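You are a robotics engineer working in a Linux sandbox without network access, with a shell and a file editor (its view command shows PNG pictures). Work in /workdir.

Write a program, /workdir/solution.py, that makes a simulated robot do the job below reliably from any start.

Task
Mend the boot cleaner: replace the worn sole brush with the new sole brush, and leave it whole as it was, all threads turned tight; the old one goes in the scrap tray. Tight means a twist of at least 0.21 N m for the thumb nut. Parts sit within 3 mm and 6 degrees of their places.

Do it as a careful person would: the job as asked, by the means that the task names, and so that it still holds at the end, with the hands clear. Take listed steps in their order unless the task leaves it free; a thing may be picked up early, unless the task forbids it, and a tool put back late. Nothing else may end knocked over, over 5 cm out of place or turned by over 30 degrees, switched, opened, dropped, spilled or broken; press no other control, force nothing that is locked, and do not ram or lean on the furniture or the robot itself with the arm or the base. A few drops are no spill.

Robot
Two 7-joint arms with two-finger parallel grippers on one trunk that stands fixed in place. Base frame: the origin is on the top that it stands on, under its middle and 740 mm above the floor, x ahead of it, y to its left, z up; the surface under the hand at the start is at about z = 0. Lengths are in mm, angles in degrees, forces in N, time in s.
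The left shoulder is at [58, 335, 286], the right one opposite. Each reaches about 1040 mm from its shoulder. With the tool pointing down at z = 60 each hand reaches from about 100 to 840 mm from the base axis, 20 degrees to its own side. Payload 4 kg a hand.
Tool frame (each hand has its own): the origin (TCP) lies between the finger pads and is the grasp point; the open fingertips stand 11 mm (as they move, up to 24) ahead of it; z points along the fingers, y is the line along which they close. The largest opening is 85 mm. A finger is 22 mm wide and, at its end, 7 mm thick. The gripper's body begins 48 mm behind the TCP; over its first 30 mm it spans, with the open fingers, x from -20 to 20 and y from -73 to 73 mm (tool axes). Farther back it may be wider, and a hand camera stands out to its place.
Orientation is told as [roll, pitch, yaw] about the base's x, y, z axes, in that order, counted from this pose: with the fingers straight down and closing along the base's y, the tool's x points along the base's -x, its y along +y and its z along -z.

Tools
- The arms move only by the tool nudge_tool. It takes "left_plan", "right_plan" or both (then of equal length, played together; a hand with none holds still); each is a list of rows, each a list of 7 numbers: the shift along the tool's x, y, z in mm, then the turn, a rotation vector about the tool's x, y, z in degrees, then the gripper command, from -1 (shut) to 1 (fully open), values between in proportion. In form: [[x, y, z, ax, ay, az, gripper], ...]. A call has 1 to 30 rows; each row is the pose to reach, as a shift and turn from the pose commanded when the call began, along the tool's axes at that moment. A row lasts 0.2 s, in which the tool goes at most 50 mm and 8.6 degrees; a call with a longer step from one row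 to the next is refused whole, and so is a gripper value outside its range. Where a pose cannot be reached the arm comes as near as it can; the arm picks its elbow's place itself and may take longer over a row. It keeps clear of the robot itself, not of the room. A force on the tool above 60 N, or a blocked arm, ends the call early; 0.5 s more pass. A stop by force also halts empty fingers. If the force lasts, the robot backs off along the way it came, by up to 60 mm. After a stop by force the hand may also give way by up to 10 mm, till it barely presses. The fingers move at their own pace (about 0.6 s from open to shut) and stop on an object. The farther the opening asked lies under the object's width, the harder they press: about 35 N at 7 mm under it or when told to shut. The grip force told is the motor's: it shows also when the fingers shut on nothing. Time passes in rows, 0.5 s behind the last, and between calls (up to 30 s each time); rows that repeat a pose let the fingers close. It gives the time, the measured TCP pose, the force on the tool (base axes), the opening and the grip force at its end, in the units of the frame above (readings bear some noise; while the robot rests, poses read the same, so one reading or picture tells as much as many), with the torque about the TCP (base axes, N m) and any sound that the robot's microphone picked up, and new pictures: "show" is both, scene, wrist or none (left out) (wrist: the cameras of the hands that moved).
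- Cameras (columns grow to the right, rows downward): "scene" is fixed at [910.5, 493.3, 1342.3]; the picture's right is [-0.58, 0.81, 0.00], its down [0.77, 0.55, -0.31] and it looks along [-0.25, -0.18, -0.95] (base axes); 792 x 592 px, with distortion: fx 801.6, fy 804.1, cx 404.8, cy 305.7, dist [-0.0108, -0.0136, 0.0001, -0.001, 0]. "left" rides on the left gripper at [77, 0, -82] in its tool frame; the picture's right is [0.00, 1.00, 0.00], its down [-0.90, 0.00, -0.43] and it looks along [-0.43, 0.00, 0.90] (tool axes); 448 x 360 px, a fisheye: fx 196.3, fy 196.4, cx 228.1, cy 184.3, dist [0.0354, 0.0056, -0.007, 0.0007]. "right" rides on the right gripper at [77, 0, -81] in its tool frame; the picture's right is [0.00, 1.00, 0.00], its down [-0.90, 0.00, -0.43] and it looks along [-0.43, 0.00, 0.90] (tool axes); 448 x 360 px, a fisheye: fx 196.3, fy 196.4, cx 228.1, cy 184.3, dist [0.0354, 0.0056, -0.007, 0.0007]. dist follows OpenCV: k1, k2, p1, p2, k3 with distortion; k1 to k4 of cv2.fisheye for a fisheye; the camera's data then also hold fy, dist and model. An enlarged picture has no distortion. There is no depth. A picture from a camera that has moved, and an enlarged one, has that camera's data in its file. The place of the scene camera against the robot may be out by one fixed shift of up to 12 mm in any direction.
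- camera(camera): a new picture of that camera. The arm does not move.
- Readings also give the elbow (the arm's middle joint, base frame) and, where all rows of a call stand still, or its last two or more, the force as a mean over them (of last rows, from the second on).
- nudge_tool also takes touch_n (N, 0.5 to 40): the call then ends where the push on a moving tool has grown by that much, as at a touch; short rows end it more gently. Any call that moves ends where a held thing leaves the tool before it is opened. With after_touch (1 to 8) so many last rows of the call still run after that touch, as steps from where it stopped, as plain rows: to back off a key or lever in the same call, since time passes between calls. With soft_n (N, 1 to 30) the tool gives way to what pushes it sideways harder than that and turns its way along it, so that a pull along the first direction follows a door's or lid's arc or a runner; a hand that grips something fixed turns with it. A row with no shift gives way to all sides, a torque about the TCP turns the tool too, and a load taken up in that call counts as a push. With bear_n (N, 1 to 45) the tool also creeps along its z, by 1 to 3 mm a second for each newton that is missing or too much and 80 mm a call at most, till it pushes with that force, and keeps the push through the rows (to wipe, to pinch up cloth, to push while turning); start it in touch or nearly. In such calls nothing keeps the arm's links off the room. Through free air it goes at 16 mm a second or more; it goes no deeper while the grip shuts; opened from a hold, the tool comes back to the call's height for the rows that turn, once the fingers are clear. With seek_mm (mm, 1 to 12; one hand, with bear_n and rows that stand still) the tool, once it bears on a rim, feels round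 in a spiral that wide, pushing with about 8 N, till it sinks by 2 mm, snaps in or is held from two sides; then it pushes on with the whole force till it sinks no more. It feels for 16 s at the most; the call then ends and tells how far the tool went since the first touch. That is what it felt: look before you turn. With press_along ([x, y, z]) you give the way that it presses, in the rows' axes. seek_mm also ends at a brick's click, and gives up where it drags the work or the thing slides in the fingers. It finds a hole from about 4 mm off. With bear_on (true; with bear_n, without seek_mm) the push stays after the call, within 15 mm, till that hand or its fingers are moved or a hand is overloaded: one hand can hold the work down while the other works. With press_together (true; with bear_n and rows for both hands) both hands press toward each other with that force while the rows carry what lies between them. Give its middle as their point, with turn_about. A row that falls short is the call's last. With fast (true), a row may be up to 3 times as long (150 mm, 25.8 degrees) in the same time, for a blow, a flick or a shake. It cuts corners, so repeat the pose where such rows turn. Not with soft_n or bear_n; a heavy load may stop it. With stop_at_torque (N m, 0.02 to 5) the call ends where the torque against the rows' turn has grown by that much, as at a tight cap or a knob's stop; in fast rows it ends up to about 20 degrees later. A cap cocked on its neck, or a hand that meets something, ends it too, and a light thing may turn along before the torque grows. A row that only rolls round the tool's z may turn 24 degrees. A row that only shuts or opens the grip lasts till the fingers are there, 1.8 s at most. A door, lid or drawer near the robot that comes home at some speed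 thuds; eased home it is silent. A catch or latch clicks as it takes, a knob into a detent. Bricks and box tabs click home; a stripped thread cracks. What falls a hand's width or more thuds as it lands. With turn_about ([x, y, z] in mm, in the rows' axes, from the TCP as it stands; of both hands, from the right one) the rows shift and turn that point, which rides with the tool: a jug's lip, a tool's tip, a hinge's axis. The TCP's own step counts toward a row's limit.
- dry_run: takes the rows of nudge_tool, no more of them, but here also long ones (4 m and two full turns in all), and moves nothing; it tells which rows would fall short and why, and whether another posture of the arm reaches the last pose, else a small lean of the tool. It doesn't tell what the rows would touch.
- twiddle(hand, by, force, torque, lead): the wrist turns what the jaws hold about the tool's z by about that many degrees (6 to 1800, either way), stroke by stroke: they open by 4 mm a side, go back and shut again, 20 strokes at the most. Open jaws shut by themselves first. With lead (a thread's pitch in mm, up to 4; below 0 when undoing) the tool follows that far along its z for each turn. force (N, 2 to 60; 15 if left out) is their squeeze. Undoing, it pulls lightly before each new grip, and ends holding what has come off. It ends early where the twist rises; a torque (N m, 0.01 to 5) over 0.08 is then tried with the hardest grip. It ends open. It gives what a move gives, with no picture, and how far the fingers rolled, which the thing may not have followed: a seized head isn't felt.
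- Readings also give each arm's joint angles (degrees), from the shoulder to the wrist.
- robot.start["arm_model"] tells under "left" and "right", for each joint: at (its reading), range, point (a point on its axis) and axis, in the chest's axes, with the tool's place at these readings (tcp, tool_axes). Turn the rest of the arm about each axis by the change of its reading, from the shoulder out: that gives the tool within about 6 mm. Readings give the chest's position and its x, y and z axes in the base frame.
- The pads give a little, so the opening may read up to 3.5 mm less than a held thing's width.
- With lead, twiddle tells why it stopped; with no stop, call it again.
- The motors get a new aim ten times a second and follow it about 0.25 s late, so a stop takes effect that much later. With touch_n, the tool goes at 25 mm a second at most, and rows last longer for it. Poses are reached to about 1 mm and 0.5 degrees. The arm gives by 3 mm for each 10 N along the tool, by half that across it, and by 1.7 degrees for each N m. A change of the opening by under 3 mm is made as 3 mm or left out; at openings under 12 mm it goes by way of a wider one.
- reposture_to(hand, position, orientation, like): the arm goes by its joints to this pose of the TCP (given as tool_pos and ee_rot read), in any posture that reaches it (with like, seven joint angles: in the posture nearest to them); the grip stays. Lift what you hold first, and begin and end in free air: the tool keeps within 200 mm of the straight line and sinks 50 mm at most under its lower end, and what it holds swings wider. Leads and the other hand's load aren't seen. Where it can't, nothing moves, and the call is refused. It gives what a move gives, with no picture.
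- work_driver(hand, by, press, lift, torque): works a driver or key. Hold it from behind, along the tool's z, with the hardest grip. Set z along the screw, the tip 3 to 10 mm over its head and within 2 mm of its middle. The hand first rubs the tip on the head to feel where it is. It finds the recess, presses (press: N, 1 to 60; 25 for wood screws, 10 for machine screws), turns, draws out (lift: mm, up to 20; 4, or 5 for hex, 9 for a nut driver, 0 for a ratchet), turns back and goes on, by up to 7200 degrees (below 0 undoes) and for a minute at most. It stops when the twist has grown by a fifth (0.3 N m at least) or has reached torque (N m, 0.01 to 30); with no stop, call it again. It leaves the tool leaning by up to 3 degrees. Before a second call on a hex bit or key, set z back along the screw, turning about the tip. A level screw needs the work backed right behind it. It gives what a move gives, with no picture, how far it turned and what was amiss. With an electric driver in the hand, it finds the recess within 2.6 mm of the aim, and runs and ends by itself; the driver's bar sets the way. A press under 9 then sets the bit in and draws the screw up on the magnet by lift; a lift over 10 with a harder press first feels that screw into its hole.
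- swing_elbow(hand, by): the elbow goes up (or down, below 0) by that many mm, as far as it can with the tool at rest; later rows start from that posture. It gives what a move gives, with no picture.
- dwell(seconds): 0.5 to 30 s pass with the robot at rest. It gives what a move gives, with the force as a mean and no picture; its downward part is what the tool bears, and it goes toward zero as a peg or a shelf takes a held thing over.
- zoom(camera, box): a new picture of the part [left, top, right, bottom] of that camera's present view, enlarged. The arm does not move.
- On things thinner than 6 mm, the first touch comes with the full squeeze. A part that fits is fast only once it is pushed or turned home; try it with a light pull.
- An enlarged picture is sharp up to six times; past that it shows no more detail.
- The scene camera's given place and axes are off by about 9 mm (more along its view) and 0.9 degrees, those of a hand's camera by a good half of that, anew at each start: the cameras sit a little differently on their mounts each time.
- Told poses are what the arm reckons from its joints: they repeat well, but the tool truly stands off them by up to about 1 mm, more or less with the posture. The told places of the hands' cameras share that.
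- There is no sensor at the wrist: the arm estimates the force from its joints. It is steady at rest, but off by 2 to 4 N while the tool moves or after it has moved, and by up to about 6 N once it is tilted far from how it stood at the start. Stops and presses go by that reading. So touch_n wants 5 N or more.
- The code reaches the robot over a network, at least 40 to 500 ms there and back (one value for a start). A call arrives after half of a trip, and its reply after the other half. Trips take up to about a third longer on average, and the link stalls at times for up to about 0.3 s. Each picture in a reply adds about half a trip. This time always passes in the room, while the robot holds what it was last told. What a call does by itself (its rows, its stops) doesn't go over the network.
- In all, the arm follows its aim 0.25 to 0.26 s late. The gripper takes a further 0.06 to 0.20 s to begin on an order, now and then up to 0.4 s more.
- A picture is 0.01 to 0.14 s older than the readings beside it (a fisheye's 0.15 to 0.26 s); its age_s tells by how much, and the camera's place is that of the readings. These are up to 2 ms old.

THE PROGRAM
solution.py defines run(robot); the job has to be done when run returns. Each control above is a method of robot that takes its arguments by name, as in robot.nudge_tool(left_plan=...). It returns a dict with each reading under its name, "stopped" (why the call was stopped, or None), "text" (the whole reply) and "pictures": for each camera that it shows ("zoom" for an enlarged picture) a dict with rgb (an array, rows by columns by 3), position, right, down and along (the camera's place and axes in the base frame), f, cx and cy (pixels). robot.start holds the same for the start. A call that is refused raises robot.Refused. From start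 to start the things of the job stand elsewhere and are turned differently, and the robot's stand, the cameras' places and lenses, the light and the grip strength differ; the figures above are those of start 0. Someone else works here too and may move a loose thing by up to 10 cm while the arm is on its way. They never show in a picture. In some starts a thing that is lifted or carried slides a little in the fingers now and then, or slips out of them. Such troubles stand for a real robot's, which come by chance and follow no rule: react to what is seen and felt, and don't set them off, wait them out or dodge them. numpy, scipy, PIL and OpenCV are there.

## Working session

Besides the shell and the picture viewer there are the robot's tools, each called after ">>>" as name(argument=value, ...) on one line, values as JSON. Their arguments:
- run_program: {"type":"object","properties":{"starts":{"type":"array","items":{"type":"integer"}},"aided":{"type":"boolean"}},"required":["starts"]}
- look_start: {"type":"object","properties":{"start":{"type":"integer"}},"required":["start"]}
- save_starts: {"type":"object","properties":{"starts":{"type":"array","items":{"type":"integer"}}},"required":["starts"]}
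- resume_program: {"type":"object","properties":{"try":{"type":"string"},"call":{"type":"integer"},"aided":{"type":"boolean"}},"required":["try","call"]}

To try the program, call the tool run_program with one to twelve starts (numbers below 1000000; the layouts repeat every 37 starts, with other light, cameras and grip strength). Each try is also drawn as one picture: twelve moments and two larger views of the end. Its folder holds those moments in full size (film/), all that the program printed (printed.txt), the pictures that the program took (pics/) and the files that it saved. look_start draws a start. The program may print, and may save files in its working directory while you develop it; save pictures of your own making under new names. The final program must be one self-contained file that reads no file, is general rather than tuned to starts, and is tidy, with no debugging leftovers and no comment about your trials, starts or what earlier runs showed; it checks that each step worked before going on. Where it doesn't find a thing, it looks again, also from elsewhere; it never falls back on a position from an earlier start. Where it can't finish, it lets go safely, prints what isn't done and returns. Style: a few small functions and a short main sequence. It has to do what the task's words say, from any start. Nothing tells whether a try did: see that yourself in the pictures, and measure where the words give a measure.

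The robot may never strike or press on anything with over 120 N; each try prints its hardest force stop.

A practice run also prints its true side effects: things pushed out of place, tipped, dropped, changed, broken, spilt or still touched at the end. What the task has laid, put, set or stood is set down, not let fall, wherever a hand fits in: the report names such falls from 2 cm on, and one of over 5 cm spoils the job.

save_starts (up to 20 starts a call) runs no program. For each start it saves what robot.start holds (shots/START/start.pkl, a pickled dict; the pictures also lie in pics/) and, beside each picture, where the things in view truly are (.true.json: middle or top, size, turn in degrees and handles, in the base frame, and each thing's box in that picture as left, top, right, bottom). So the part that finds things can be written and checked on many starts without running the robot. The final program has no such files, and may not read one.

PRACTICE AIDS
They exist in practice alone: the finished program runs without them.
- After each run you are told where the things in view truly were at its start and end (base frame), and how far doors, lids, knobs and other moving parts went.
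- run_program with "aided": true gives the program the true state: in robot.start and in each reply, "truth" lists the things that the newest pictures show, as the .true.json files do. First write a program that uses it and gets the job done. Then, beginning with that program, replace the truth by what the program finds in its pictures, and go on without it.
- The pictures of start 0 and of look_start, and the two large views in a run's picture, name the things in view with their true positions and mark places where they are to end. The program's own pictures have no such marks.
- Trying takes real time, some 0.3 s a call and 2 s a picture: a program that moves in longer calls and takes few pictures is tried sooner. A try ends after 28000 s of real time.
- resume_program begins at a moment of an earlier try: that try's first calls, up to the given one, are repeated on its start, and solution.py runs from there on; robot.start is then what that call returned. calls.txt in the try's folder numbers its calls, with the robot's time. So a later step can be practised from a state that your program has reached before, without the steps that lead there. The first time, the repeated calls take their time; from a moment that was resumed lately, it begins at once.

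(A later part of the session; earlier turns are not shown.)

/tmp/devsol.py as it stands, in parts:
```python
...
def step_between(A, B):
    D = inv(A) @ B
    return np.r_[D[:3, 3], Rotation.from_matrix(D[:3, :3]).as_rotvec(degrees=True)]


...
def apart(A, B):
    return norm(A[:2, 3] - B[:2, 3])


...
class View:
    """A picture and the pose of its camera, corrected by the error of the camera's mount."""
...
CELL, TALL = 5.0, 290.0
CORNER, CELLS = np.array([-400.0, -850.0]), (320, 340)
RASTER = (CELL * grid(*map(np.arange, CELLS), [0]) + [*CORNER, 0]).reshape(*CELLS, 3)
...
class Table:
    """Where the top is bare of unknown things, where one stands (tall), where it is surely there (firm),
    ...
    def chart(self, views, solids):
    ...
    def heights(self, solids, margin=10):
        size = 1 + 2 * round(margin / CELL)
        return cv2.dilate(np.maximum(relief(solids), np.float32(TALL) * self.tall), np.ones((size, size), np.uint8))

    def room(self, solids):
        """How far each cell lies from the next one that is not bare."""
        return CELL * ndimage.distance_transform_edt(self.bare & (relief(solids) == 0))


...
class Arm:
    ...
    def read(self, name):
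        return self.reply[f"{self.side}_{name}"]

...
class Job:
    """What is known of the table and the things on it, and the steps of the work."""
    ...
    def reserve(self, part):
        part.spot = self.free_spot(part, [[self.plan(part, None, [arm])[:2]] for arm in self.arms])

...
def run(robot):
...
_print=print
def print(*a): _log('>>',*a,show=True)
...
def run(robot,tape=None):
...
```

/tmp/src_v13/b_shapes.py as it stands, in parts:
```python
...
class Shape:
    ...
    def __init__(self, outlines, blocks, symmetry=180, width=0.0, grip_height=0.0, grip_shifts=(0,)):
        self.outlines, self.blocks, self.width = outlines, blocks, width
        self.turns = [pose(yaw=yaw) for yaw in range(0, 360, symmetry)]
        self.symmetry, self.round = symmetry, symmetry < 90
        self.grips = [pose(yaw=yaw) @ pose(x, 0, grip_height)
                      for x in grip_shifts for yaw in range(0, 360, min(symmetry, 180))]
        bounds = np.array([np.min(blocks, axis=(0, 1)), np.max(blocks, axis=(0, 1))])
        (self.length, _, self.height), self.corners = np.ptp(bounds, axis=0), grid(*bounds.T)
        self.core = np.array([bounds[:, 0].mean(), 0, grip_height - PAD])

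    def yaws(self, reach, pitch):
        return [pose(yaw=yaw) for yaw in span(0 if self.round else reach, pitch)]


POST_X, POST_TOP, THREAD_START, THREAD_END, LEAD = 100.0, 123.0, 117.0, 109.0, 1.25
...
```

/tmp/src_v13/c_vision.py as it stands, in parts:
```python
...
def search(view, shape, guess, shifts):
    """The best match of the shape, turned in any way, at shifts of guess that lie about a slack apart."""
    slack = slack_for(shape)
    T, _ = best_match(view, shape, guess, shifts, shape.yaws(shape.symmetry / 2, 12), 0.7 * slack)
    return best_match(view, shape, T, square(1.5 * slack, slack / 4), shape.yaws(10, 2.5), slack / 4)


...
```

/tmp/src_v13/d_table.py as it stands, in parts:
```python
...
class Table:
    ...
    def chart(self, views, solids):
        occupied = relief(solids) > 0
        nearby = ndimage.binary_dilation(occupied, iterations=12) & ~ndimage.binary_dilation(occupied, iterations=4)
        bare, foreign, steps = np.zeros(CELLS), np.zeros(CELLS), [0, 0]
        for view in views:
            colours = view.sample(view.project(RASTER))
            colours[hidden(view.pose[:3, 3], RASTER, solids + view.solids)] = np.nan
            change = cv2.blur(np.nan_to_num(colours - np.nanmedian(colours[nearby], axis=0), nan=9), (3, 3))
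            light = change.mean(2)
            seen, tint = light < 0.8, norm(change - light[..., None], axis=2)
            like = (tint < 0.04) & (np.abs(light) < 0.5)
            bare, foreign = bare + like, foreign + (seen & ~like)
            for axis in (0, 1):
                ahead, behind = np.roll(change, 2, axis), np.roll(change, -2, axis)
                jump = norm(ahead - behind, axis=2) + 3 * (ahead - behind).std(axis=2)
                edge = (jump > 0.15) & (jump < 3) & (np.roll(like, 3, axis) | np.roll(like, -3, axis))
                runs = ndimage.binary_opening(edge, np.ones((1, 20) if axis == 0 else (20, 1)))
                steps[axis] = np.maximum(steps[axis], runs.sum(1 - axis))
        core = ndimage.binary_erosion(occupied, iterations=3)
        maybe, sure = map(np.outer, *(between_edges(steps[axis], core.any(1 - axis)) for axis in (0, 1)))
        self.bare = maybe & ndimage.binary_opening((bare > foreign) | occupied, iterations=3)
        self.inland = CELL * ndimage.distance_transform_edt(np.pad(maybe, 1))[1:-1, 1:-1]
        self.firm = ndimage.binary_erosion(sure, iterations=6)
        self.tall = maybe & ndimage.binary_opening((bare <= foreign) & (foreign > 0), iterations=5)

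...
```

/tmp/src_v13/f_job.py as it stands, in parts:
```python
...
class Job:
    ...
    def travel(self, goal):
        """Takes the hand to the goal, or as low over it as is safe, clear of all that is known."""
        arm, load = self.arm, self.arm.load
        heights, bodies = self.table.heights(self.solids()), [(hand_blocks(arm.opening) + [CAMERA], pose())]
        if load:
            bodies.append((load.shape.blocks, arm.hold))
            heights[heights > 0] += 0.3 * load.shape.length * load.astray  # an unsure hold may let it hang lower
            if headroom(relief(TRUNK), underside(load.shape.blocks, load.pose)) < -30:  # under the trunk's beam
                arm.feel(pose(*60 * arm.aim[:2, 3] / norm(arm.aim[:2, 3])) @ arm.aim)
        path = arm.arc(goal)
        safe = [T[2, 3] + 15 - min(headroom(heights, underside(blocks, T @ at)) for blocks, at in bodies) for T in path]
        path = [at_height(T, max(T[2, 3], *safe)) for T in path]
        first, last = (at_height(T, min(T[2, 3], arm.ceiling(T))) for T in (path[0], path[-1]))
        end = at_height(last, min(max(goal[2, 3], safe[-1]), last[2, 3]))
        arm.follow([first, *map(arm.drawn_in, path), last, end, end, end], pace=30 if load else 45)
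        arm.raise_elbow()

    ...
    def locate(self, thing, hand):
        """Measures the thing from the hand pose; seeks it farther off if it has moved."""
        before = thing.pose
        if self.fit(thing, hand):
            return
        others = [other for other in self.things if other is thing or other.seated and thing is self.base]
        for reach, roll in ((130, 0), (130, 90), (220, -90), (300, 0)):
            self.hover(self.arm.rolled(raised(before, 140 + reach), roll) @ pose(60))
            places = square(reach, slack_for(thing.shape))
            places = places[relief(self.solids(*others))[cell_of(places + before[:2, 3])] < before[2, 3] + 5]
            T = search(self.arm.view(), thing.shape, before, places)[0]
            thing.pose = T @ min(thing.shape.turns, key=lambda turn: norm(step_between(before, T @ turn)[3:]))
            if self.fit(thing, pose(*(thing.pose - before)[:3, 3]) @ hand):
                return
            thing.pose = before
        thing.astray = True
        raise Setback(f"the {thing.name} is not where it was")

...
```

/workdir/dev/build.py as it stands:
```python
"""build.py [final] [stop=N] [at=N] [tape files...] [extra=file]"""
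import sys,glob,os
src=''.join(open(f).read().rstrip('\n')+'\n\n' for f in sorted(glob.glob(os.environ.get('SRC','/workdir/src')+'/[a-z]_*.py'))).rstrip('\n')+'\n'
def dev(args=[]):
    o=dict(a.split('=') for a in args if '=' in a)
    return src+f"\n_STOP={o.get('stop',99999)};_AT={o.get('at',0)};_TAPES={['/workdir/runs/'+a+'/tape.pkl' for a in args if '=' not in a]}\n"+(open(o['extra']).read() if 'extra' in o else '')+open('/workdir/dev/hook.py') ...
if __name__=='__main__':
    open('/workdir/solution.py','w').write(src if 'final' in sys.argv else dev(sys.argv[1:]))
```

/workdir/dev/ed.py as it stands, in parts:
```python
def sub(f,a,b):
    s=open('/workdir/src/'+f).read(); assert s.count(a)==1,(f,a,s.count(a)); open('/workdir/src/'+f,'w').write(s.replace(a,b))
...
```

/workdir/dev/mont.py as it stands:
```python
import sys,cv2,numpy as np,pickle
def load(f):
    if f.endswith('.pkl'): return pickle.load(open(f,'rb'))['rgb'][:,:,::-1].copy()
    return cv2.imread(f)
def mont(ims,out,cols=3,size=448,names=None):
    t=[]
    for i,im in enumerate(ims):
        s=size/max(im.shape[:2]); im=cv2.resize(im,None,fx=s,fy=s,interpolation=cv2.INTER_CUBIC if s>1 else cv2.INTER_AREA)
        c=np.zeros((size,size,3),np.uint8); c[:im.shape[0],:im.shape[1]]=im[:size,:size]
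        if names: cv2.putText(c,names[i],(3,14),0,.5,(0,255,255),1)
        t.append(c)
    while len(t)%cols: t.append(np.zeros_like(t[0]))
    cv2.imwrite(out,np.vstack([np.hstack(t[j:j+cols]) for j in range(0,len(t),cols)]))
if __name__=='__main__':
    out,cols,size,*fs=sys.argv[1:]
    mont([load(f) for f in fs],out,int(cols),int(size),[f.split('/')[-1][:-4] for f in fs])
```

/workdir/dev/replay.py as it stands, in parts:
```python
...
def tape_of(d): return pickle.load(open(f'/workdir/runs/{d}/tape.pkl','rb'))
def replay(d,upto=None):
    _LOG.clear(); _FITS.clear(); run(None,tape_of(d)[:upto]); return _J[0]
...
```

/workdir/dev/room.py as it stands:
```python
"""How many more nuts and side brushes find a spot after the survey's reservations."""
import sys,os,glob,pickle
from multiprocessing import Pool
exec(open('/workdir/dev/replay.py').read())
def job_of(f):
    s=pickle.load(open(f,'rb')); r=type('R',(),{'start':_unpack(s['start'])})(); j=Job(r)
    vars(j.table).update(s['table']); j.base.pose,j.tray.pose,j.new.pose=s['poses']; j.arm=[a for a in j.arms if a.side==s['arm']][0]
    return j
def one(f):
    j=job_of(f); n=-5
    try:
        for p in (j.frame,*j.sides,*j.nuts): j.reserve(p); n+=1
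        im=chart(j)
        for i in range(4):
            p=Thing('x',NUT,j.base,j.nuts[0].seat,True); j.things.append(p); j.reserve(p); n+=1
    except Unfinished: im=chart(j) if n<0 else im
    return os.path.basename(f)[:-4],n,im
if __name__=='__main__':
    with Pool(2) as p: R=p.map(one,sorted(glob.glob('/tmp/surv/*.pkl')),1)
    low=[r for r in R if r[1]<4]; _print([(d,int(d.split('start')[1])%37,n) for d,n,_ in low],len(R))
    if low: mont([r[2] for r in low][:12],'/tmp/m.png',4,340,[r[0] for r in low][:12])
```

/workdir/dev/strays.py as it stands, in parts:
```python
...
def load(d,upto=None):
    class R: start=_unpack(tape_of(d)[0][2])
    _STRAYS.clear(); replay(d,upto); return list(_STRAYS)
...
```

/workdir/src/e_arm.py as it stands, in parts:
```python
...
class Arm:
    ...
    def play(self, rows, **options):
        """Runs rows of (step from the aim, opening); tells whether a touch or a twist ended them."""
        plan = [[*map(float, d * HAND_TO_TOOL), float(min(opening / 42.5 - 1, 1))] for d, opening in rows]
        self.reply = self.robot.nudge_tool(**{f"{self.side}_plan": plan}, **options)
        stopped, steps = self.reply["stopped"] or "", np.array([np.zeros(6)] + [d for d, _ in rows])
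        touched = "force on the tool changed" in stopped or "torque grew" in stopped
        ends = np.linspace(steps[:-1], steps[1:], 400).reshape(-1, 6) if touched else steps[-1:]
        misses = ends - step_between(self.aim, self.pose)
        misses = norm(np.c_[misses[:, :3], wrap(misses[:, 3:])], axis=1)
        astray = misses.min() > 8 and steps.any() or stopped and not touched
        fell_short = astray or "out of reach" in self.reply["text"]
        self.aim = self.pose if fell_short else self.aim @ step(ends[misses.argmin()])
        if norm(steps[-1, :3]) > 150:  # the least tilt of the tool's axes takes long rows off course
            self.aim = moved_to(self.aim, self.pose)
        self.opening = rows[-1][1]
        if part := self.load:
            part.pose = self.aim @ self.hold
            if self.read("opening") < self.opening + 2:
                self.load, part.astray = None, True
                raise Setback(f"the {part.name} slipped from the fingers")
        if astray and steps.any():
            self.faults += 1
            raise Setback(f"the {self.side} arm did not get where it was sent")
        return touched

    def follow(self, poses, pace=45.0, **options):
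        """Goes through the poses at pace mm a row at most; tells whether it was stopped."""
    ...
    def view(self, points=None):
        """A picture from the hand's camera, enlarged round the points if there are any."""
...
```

View /tmp/m.png

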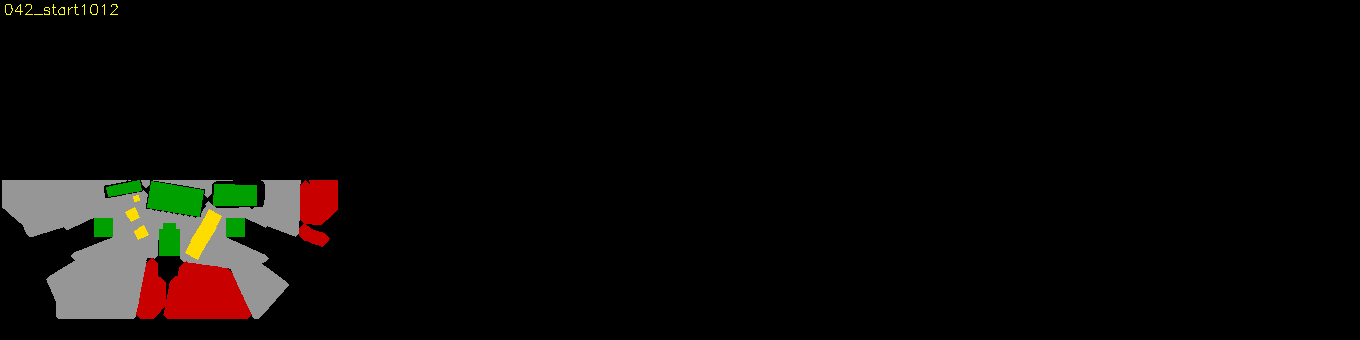

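```bash
cd /workdir && export OMP_NUM_THREADS=1 OPENBLAS_NUM_THREADS=1 && cat > /tmp/r.py <<'E'
__name__='x'
exec(open('/workdir/dev/room.py').read())
ims=[];names=[]
for d in ['039_start50','042_start1012','042_start1034','042_start1003']:
    j=job_of(f'/tmp/surv/{d}.pkl')
    with suppress(Unfinished):
        for p in (j.frame,*j.sides,*j.nuts): j.reserve(p)
    im=chart(j); im[(j.table.firm[::-1,::-1])&(im.sum(2)==450)]=(255,255,255)
    ims.append(im[140:290,30:310].copy()); names.append(d)
    _print(d,RASTER[j.table.firm].min(0),RASTER[j.table.firm].max(0),RASTER[j.table.bare].max(0))
mont(ims,'/tmp/m.png',2,560,names)
E
python3 /tmp/r.py
```

```text
039_start50 [ -30. -385.    0.] [315. 325.   0.] [345. 835.   0.]
042_start1012 [ -30. -385.    0.] [265. 325.   0.] [295. 835.   0.]
042_start1034 [ -30. -390.    0.] [420. 400.   0.] [450. 835.   0.]
042_start1003 [ -30. -340.    0.] [370. 350.   0.] [400. 835.   0.]
```

View /tmp/m.png

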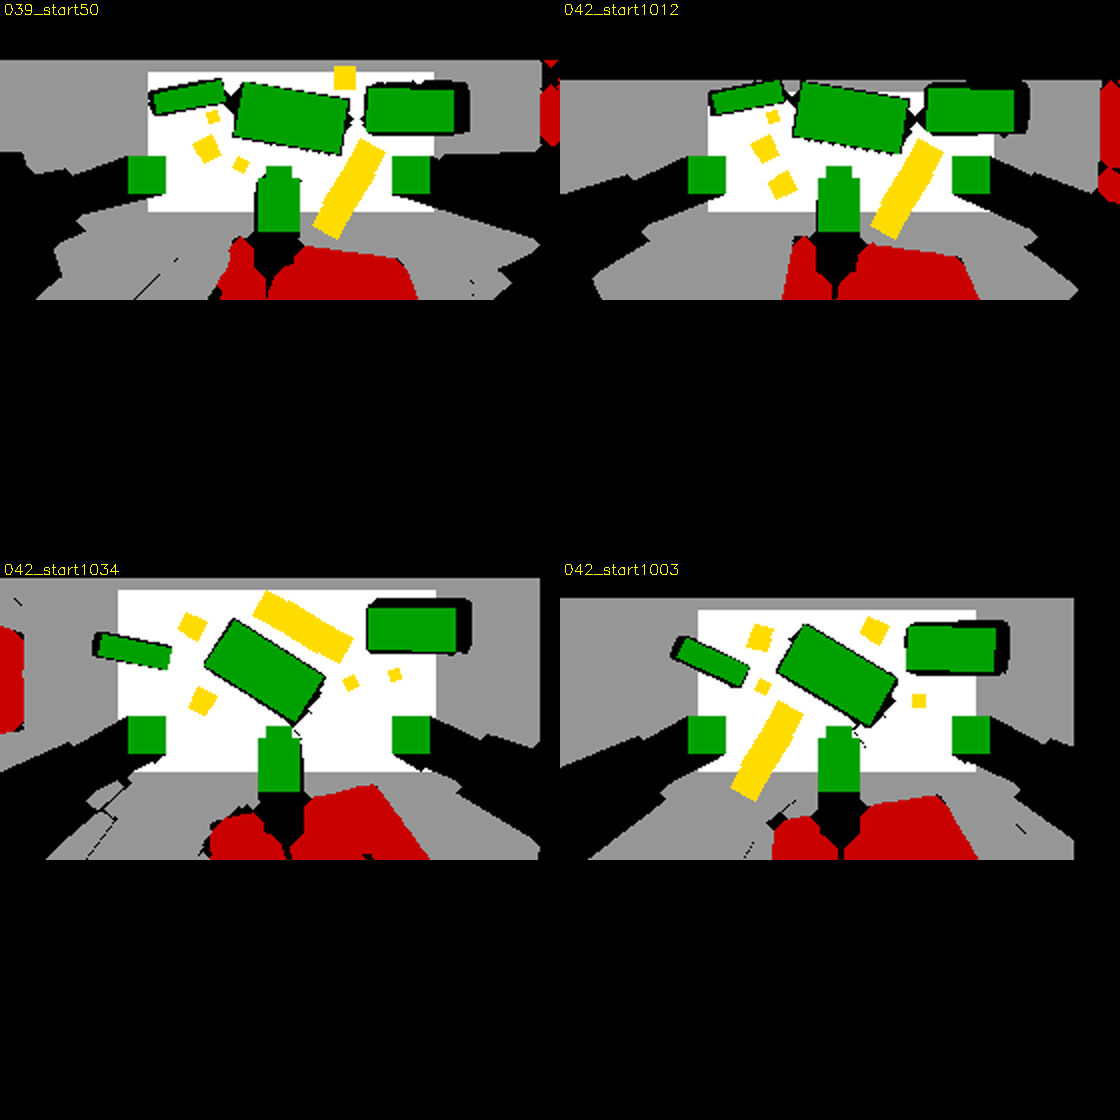

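```bash
cd /workdir && export OMP_NUM_THREADS=1 OPENBLAS_NUM_THREADS=1 && cat > /tmp/surv2.py <<'E'
import sys,os,glob,pickle
from multiprocessing import Pool
exec(open('/workdir/dev/replay.py').read())
def one(d):
    class Stop(BaseException): pass
    def res(s,part): raise Stop()
    Job.reserve=res; got=[]
    def ch(s,views,solids): got.append(([dict(lens=v.lens,pose=v.pose,solids=v.solids) for v in views],solids)); return _chart(s,views,solids)
    Table.chart=ch
    try: run(None,tape_of(d)[:60])
    except Stop: pickle.dump(got,open(f'/tmp/charts/{d}.pkl','wb')); return d,True
    return d,False
_chart=Table.chart
os.makedirs('/tmp/charts',exist_ok=True)
ds=[os.path.basename(f)[:-4] for f in sorted(glob.glob('/tmp/surv/*.pkl'))]
ds=[d for d in ds if d.startswith('042')==('SRC' not in os.environ)]
with Pool(2) as p: _print([d for d,ok in p.map(one,ds,1) if not ok],len(ds))
E
python3 /tmp/surv2.py; SRC=/tmp/src_v12 timeout 500 python3 /tmp/surv2.py; sed -n 1,45p src/c_vision.py
```

```text
[] 8
[] 43

# ---------------------------------------------------------------- vision

CUES = {"green": [-0.5, 1, -0.5], "warm": [0.5, 0, -0.5], "red": [0.5, -0.5, 0], "dark": [-0.17] * 3}
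FULL_CONTRAST = 0.12


class View:
    """A picture and the pose of its camera, corrected by the error of the camera's mount."""

    def __init__(self, picture, mount=np.eye(4)):
        self.lens = picture
        self.told = pose(*picture["position"])
        axes = np.c_[picture["right"], picture["down"], picture["along"]]
        self.told[:3, :3] = Rotation.from_matrix(axes).as_matrix()
        self.pose, self.solids = self.told @ mount, []
        self.colours = np.log(cv2.GaussianBlur(picture["rgb"].astype(np.float32), (0, 0), 0.7) + 25)

    def project(self, points):
        x, y, z = np.moveaxis(apply(inv(self.pose), points), -1, 0)
        model, k = self.lens.get("model"), self.lens.get("dist")
        if model == "fisheye":
            r = np.hypot(x, y) + 1e-9
            t = np.arctan2(r, z)
            scale = np.where(t < 1.1, t * np.polyval([*k[::-1], 1], t * t), 9) / r
        else:
            scale = 1 / np.maximum(z, 1e-3)
            if model == "radial":
                scale = scale * np.polyval([k[1], k[0], 1], np.minimum((x * x + y * y) * scale ** 2, 2))
        f, fy = self.lens["f"], self.lens.get("fy", self.lens["f"])
        return np.stack([self.lens["cx"] + f * x * scale, self.lens["cy"] + fy * y * scale], -1)

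    def sample(self, pixels):
        """Log colours at pixels; NaN outside the picture."""
        flat = np.clip(pixels, -9, 9999).astype(np.float32).reshape(-1, pixels.shape[-2], 2)
        parts = [cv2.remap(self.colours, flat[i:i + 30000], None, cv2.INTER_LINEAR, borderValue=(np.nan,) * 3)
                 for i in range(0, len(flat), 30000)]
        return np.concatenate(parts).reshape(*pixels.shape[:-1], 3)


def contrast(inside, outside, cue):
    change = np.nan_to_num(inside - outside)
    if cue == "any":
        return 0.5 * norm(change, axis=-1)
    return change @ np.float32(CUES[cue])
```

```bash
cd /workdir && export OMP_NUM_THREADS=1 OPENBLAS_NUM_THREADS=1 && cat > dev/charts.py <<'E'
import glob,os
exec(open('/workdir/dev/replay.py').read())
_be=between_edges
def between_edges(steps,occ):
    r=_be(steps,occ); S.append((steps,occ,r)); return r
for f in sorted(glob.glob('/tmp/charts/*.pkl'),key=lambda f:int(f.split('start')[1][:-4])%37):
    vs,solids=pickle.load(open(f,'rb'))[-1]; views=[]
    for v in vs: w=View(v['lens']); w.pose,w.solids=v['pose'],v['solids']; views.append(w)
    S=[]; Table().chart(views,solids); d=os.path.basename(f)[:-4]; out=[]
    for ax,(steps,occ,(maybe,sure)) in enumerate(S):
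        i=np.flatnonzero(maybe)[[0,-1]]; out.append(' '.join(f"{CORNER[ax]+CELL*k:.0f}({CELL*steps[max(k-3,0):k+4].max():.0f})" for k in i))
    _print(int(d.split('start')[1])%37,d[4:],'|',' | '.join(out))
E
python3 dev/charts.py > /tmp/c0.txt; cat /tmp/c0.txt
```

```text
0 start74 | -170(490) 1085(600) | -400(450) 400(945)
1 start75 | -395(0) 395(955) | -695(340) 570(430)
1 start38 | -395(0) 400(1010) | -700(330) 570(470)
2 start1001 | -165(485) 1090(685) | -405(495) 400(800)
2 start39 | -165(495) 1090(695) | -405(505) 400(795)
3 start40 | -170(475) 1085(575) | -845(0) 395(940)
3 start77 | -170(495) 1090(595) | -405(400) 400(920)
4 start78 | -395(0) 395(1095) | -595(315) 835(575)
4 start1003 | -395(0) 400(1010) | -585(390) 835(575)
4 start41 | -395(0) 400(1070) | -585(365) 835(580)
5 start79 | -165(365) 1080(690) | -405(350) 395(905)
6 start43 | -170(390) 1085(575) | -845(0) 400(950)
7 start44 | -165(445) 1085(685) | -845(0) 395(895)
7 start81 | -175(445) 1085(635) | -845(0) 395(830)
8 start1007 | -395(0) 345(975) | -845(160) 845(0)
8 start45 | -390(375) 345(940) | -845(100) 415(460)
8 start82 | -395(0) 310(310) | -845(145) 845(0)
9 start83 | -300(420) 500(900) | -590(345) 835(515)
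9 start46 | -305(560) 500(825) | -590(330) 675(370)
10 start47 | -300(605) 500(1035) | -695(355) 580(310)
12 start49 | -175(385) 1085(595) | -845(0) 395(945)
13 start1012 | -395(0) 295(415) | -840(615) 835(630)
13 start50 | -395(0) 345(1110) | -845(280) 835(390)
14 start88 | -90(455) 1165(650) | -400(830) 405(415)
14 start51 | -90(490) 1160(645) | -400(705) 405(425)
14 start88 | -90(460) 1165(650) | -400(860) 405(410)
14 start1013 | -90(470) 1165(635) | -400(945) 410(340)
15 start52 | -165(400) 1085(675) | -845(0) 400(945)
16 start1015 | -175(555) 1085(740) | -845(0) 400(685)
16 start53 | -180(405) 1080(680) | -845(0) 400(970)
17 start54 | -395(185) 450(955) | -845(130) 845(0)
17 start54 | -395(190) 450(995) | -845(115) 845(0)
18 start55 | -395(0) 345(990) | -840(700) 835(710)
19 start56 | -70(310) 450(1125) | -645(390) 620(400)
20 start57 | -175(480) 1085(500) | -845(0) 395(1035)
21 start1020 | -165(470) 1085(615) | -845(0) 395(945)
21 start58 | -175(475) 1085(590) | -845(0) 400(925)
23 start60 | -160(365) 1080(655) | -845(0) 395(940)
25 start62 | -170(455) 1085(715) | -845(0) 400(945)
26 start63 | -170(430) 1085(465) | -845(0) 400(1045)
27 start64 | -170(525) 1080(735) | -845(0) 395(875)
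28 start65 | -165(410) 1085(615) | -845(0) 400(980)
29 start66 | -165(490) 1090(660) | -845(0) 400(590)
30 start67 | -165(320) 1085(600) | -410(345) 395(965)
31 start68 | -90(310) 500(930) | -580(455) 665(320)
32 start69 | -170(530) 1085(525) | -845(0) 400(955)
33 start70 | -355(400) 445(975) | -650(380) 835(405)
34 start71 | -395(0) 500(830) | -845(0) 845(0)
35 start72 | -350(590) 445(1050) | -630(410) 835(485)
35 start1034 | -350(525) 450(980) | -650(375) 835(355)
36 start73 | -300(445) 495(1065) | -585(440) 670(315)
```

```bash
cd /workdir && export OMP_NUM_THREADS=1 OPENBLAS_NUM_THREADS=1 && cat > /tmp/e.py <<'E'
exec(open('/workdir/dev/ed.py').read())
sub('d_table.py','''        nearby = ndimage.binary_dilation(occupied, iterations=12) & ~ndimage.binary_dilation(occupied, iterations=4)
''','''        clear = ~ndimage.binary_dilation(occupied, iterations=6)
        nearby = clear & ndimage.binary_dilation(occupied, iterations=12)
''')
sub('d_table.py','edge = (jump > 0.15) & (jump < 3) & (np.roll','edge = clear & (jump > 0.15) & (jump < 3) & (np.roll')
E
python3 /tmp/e.py; python3 dev/charts.py > /tmp/c1.txt; diff <(sed 's/([0-9]*)//g' /tmp/c0.txt) <(sed 's/([0-9]*)//g' /tmp/c1.txt) | grep '^[<>]'; grep -E "^(8|13|18) " /tmp/c1.txt
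```

```text
< 4 start41 | -395 400 | -585 835
> 4 start41 | -395 395 | -585 835
< 8 start82 | -395 310 | -845 845
> 8 start82 | -395 350 | -845 845
< 12 start49 | -175 1085 | -845 395
< 13 start1012 | -395 295 | -840 835
> 12 start49 | -175 1085 | -845 400
> 13 start1012 | -395 345 | -840 835
< 19 start56 | -70 450 | -645 620
> 19 start56 | -350 450 | -645 620
< 31 start68 | -90 500 | -580 665
> 31 start68 | -95 500 | -580 665
8 start1007 | -395(0) 345(975) | -845(160) 845(0)
8 start45 | -390(375) 345(940) | -845(100) 415(460)
8 start82 | -395(0) 350(990) | -845(145) 845(0)
13 start1012 | -395(0) 345(1090) | -840(615) 835(630)
13 start50 | -395(0) 345(1110) | -845(280) 835(390)
18 start55 | -395(0) 345(975) | -840(700) 835(710)
```

```bash
cd /workdir && grep -h "left the tool" runs/03[3-9]*/log.txt runs/04*/log.txt | sed -e 's/.* o\([0-9.]*\/[0-9.]*\) .*/\1/' | tr '\n' ' '; echo; sed -n 46,92p src/c_vision.py
```

```text
38.5/0.2 38.5/0.0 17.5/0.1 34.3/0.1 34.3/0.1 34.3/0.1 14.5/0.0 56.3/0.0 34.1/0.2 34.1/0.2 14.4/0.0 34.4/0.1 34.3/0.0 34.3/0.1 34.3/0.1 14.5/0.2 34.3/0.0 14.0/0.1 14.0/0.0 36.4/5.4 


def hidden(eye, points, solids):
    """Which points lie behind one of the solids, each a (pose, block) pair."""
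    behind = np.zeros(points.shape[:-1], bool)
    for T, box in solids:
        start, ray = apply(inv(T), eye), (points - eye) @ T[:3, :3]
        cuts = [(corner - start) / np.where(np.abs(ray) < 1e-9, 1e-9, ray) for corner in box]
        enter, leave = np.minimum(*cuts).max(-1), np.maximum(*cuts).min(-1)
        behind |= (enter < leave) & (leave > 0) & ((1 - enter) * norm(ray, axis=-1) > 3)
    return behind


def best_match(view, shape, guess, shifts, turns, slack):
    """Tries the shape at shifts (base frame) and turns (own frame) of guess; gives the best pose and its score."""
    best, best_score = guess, -1.0
    outlines = [o for o in shape.outlines if np.ptp(o.points[:, 0]) > 3 * slack]
    shifts = np.pad(shifts, [(0, 0), (0, 3 - shifts.shape[1])])
    for turn in turns:
        T = guess @ turn
        eyes = apply(inv(T), view.pose[:3, 3] - shifts)
        scores = []
        for outline in outlines:
            some = slice(None, None, 2 if slack < 2.5 else 4)
            rim = apply(T, outline.silhouette(eyes)[:, some]) + shifts[:, None]
            out = slack * outline.normals[some] @ T[:3, :3].T
            gain = contrast(view.sample(view.project(rim - out)), view.sample(view.project(rim + out)), outline.cue)
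            scores.append(np.tanh(gain / FULL_CONTRAST))
        score = np.concatenate(scores, axis=1).mean(1)
        if score.max() > best_score:
            best, best_score = pose(*shifts[score.argmax()]) @ T, score.max()
    return best, best_score


def search(view, shape, guess, shifts):
    """The best match of the shape, turned in any way, at shifts of guess that lie about a slack apart."""
    slack = slack_for(shape)
    T, _ = best_match(view, shape, guess, shifts, shape.yaws(shape.symmetry / 2, 12), 0.7 * slack)
    return best_match(view, shape, T, square(1.5 * slack, slack / 4), shape.yaws(10, 2.5), slack / 4)


def slack_for(shape):
    return np.clip(shape.length / 8, 5, 14)


def find_edges(view, shape, T, reach, solids):
    """Seeks the picture's edge within reach mm of each visible point of the shape's outlines.
```

```bash
cd /workdir && cat > /tmp/e.py <<'E'
exec(open('/workdir/dev/ed.py').read())
sub('c_vision.py','''    """The best match of the shape, turned in any way, at shifts of guess that lie about a slack apart."""''','''    """The best match at shifts of guess that lie about a slack apart, turned from it by a quarter turn at most."""''')
sub('c_vision.py','shape.yaws(shape.symmetry / 2, 12)','shape.yaws(90, 12)')
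sub('b_shapes.py','''        self.outlines, self.blocks, self.width = outlines, blocks, width
''','''        self.outlines, self.blocks, self.width, self.round = outlines, blocks, width, symmetry < 90
''')
sub('b_shapes.py','''        self.symmetry, self.round = symmetry, symmetry < 90
''','')
sub('f_job.py','''            T = search(self.arm.view(), thing.shape, before, places)[0]
            thing.pose = T @ min(thing.shape.turns, key=lambda turn: norm(step_between(before, T @ turn)[3:]))
''','''            thing.pose = search(self.arm.view(), thing.shape, before, places)[0]
''')
sub('e_arm.py','''            if self.read("opening") < self.opening + 2:
''','''            if self.read("opening") < self.opening + 2 or "left the tool" in stopped:
''')
sub('f_job.py','''            heights[heights > 0] += 0.3 * load.shape.length * load.astray  # an unsure hold may let it hang lower
''','''            heights[heights == POST_TOP] += 22  # a load that slides in the fingers must not hook a post
            heights[heights > 0] += 0.3 * load.shape.length * load.astray  # an unsure hold may let it hang lower
''')
sub('f_job.py','arm.follow([first, *map(arm.drawn_in, path), last, end, end, end]','arm.follow([first, first, *map(arm.drawn_in, path), last, end, end, end]')
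E
python3 /tmp/e.py; grep -n "symmetry" src/*.py; sed -n 42,57p src/f_job.py; grep -n "def place" -A22 src/f_job.py
```

```text
src/b_shapes.py:64:    def __init__(self, outlines, blocks, symmetry=180, width=0.0, grip_height=0.0, grip_shifts=(0,)):
src/b_shapes.py:65:        self.outlines, self.blocks, self.width, self.round = outlines, blocks, width, symmetry < 90
src/b_shapes.py:66:        self.turns = [pose(yaw=yaw) for yaw in range(0, 360, symmetry)]
src/b_shapes.py:68:                      for x in grip_shifts for yaw in range(0, 360, min(symmetry, 180))]
            self.hover(arm.from_polar(480, 0, 420, 0))
            arm.unwind(arm.aim)

    def travel(self, goal):
        """Takes the hand to the goal, or as low over it as is safe, clear of all that is known."""
        arm, load = self.arm, self.arm.load
        heights, bodies = self.table.heights(self.solids()), [(hand_blocks(arm.opening) + [CAMERA], pose())]
        if load:
            bodies.append((load.shape.blocks, arm.hold))
            heights[heights == POST_TOP] += 22  # a load that slides in the fingers must not hook a post
            heights[heights > 0] += 0.3 * load.shape.length * load.astray  # an unsure hold may let it hang lower
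            if headroom(relief(TRUNK), underside(load.shape.blocks, load.pose)) < -30:  # under the trunk's beam
                arm.feel(pose(*60 * arm.aim[:2, 3] / norm(arm.aim[:2, 3])) @ arm.aim)
        path = arm.arc(goal)
        safe = [T[2, 3] + 15 - min(headroom(heights, underside(blocks, T @ at)) for blocks, at in bodies) for T in path]
        path = [at_height(T, max(T[2, 3], *safe)) for T in path]
356:    def place(self, part, support, seat):
357-        """Lowers the load to its seat on the support (or on the table) and lets go once it rests there."""
358-        arm, fitted = self.arm, support is self.base
359-        goal = (support.pose if support else pose()) @ seat
360-        rise = self.clear_height(part, goal)
361-        self.travel(raised(levelled(goal @ inv(arm.hold)), rise if support else 30))
362-        if not self.measure_hold(lifted=True) and fitted:
363-            raise Setback(f"the {part.name} sits awry in the fingers")
364-        hand = goal @ inv(arm.hold)
365-        if fitted:
366-            arm.line_up(raised(hand, rise - 6))
367-        else:
368-            arm.follow([raised(hand, max(rise, arm.aim[2, 3] - hand[2, 3]))] * 2)
369-        gap = self.lower(hand, fitted)
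370-        if not -6 < gap < (SEATED if fitted else 15 if support else 8):
371-            if not support:
372-                self.table.bare &= relief([(goal, box) for box in part.shape.blocks]) == 0
373-                part.astray, arm.baulked = arm.baulked, True  # at a second spot, the hold is to blame
374-            if arm.rise(max(rise - gap, 20)):
375-                arm.load, part.astray = None, True
376-            raise Setback(f"the {part.name} did not come down on its place")
377-        arm.let_go(part.shape)
378-        part.pose, part.seated = goal, fitted
```

```bash
cd /workdir && cat > /tmp/e.py <<'E'
exec(open('/workdir/dev/ed.py').read())
sub('f_job.py','heights[heights == POST_TOP] += 22  # a load that slides in the fingers must not hook a post','heights[np.abs(heights - POST_TOP) < 1] += 22  # a load that slides in the fingers must not hook a post')
E
python3 /tmp/e.py; awk 'length>120{print FILENAME": "FNR}' src/*.py; rm -rf /tmp/src_v14; cp -r src /tmp/src_v14; python3 dev/build.py; python3 -c "import solution"; python3 -c "print([(s,s%37) for s in (1071,1049,1057,1017,1033,1016,1010,1021,1023,1009,1030,1018)])"
```

```text
[(1071, 35), (1049, 13), (1057, 21), (1017, 18), (1033, 34), (1016, 17), (1010, 11), (1021, 22), (1023, 24), (1009, 10), (1030, 31), (1018, 19)]
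```

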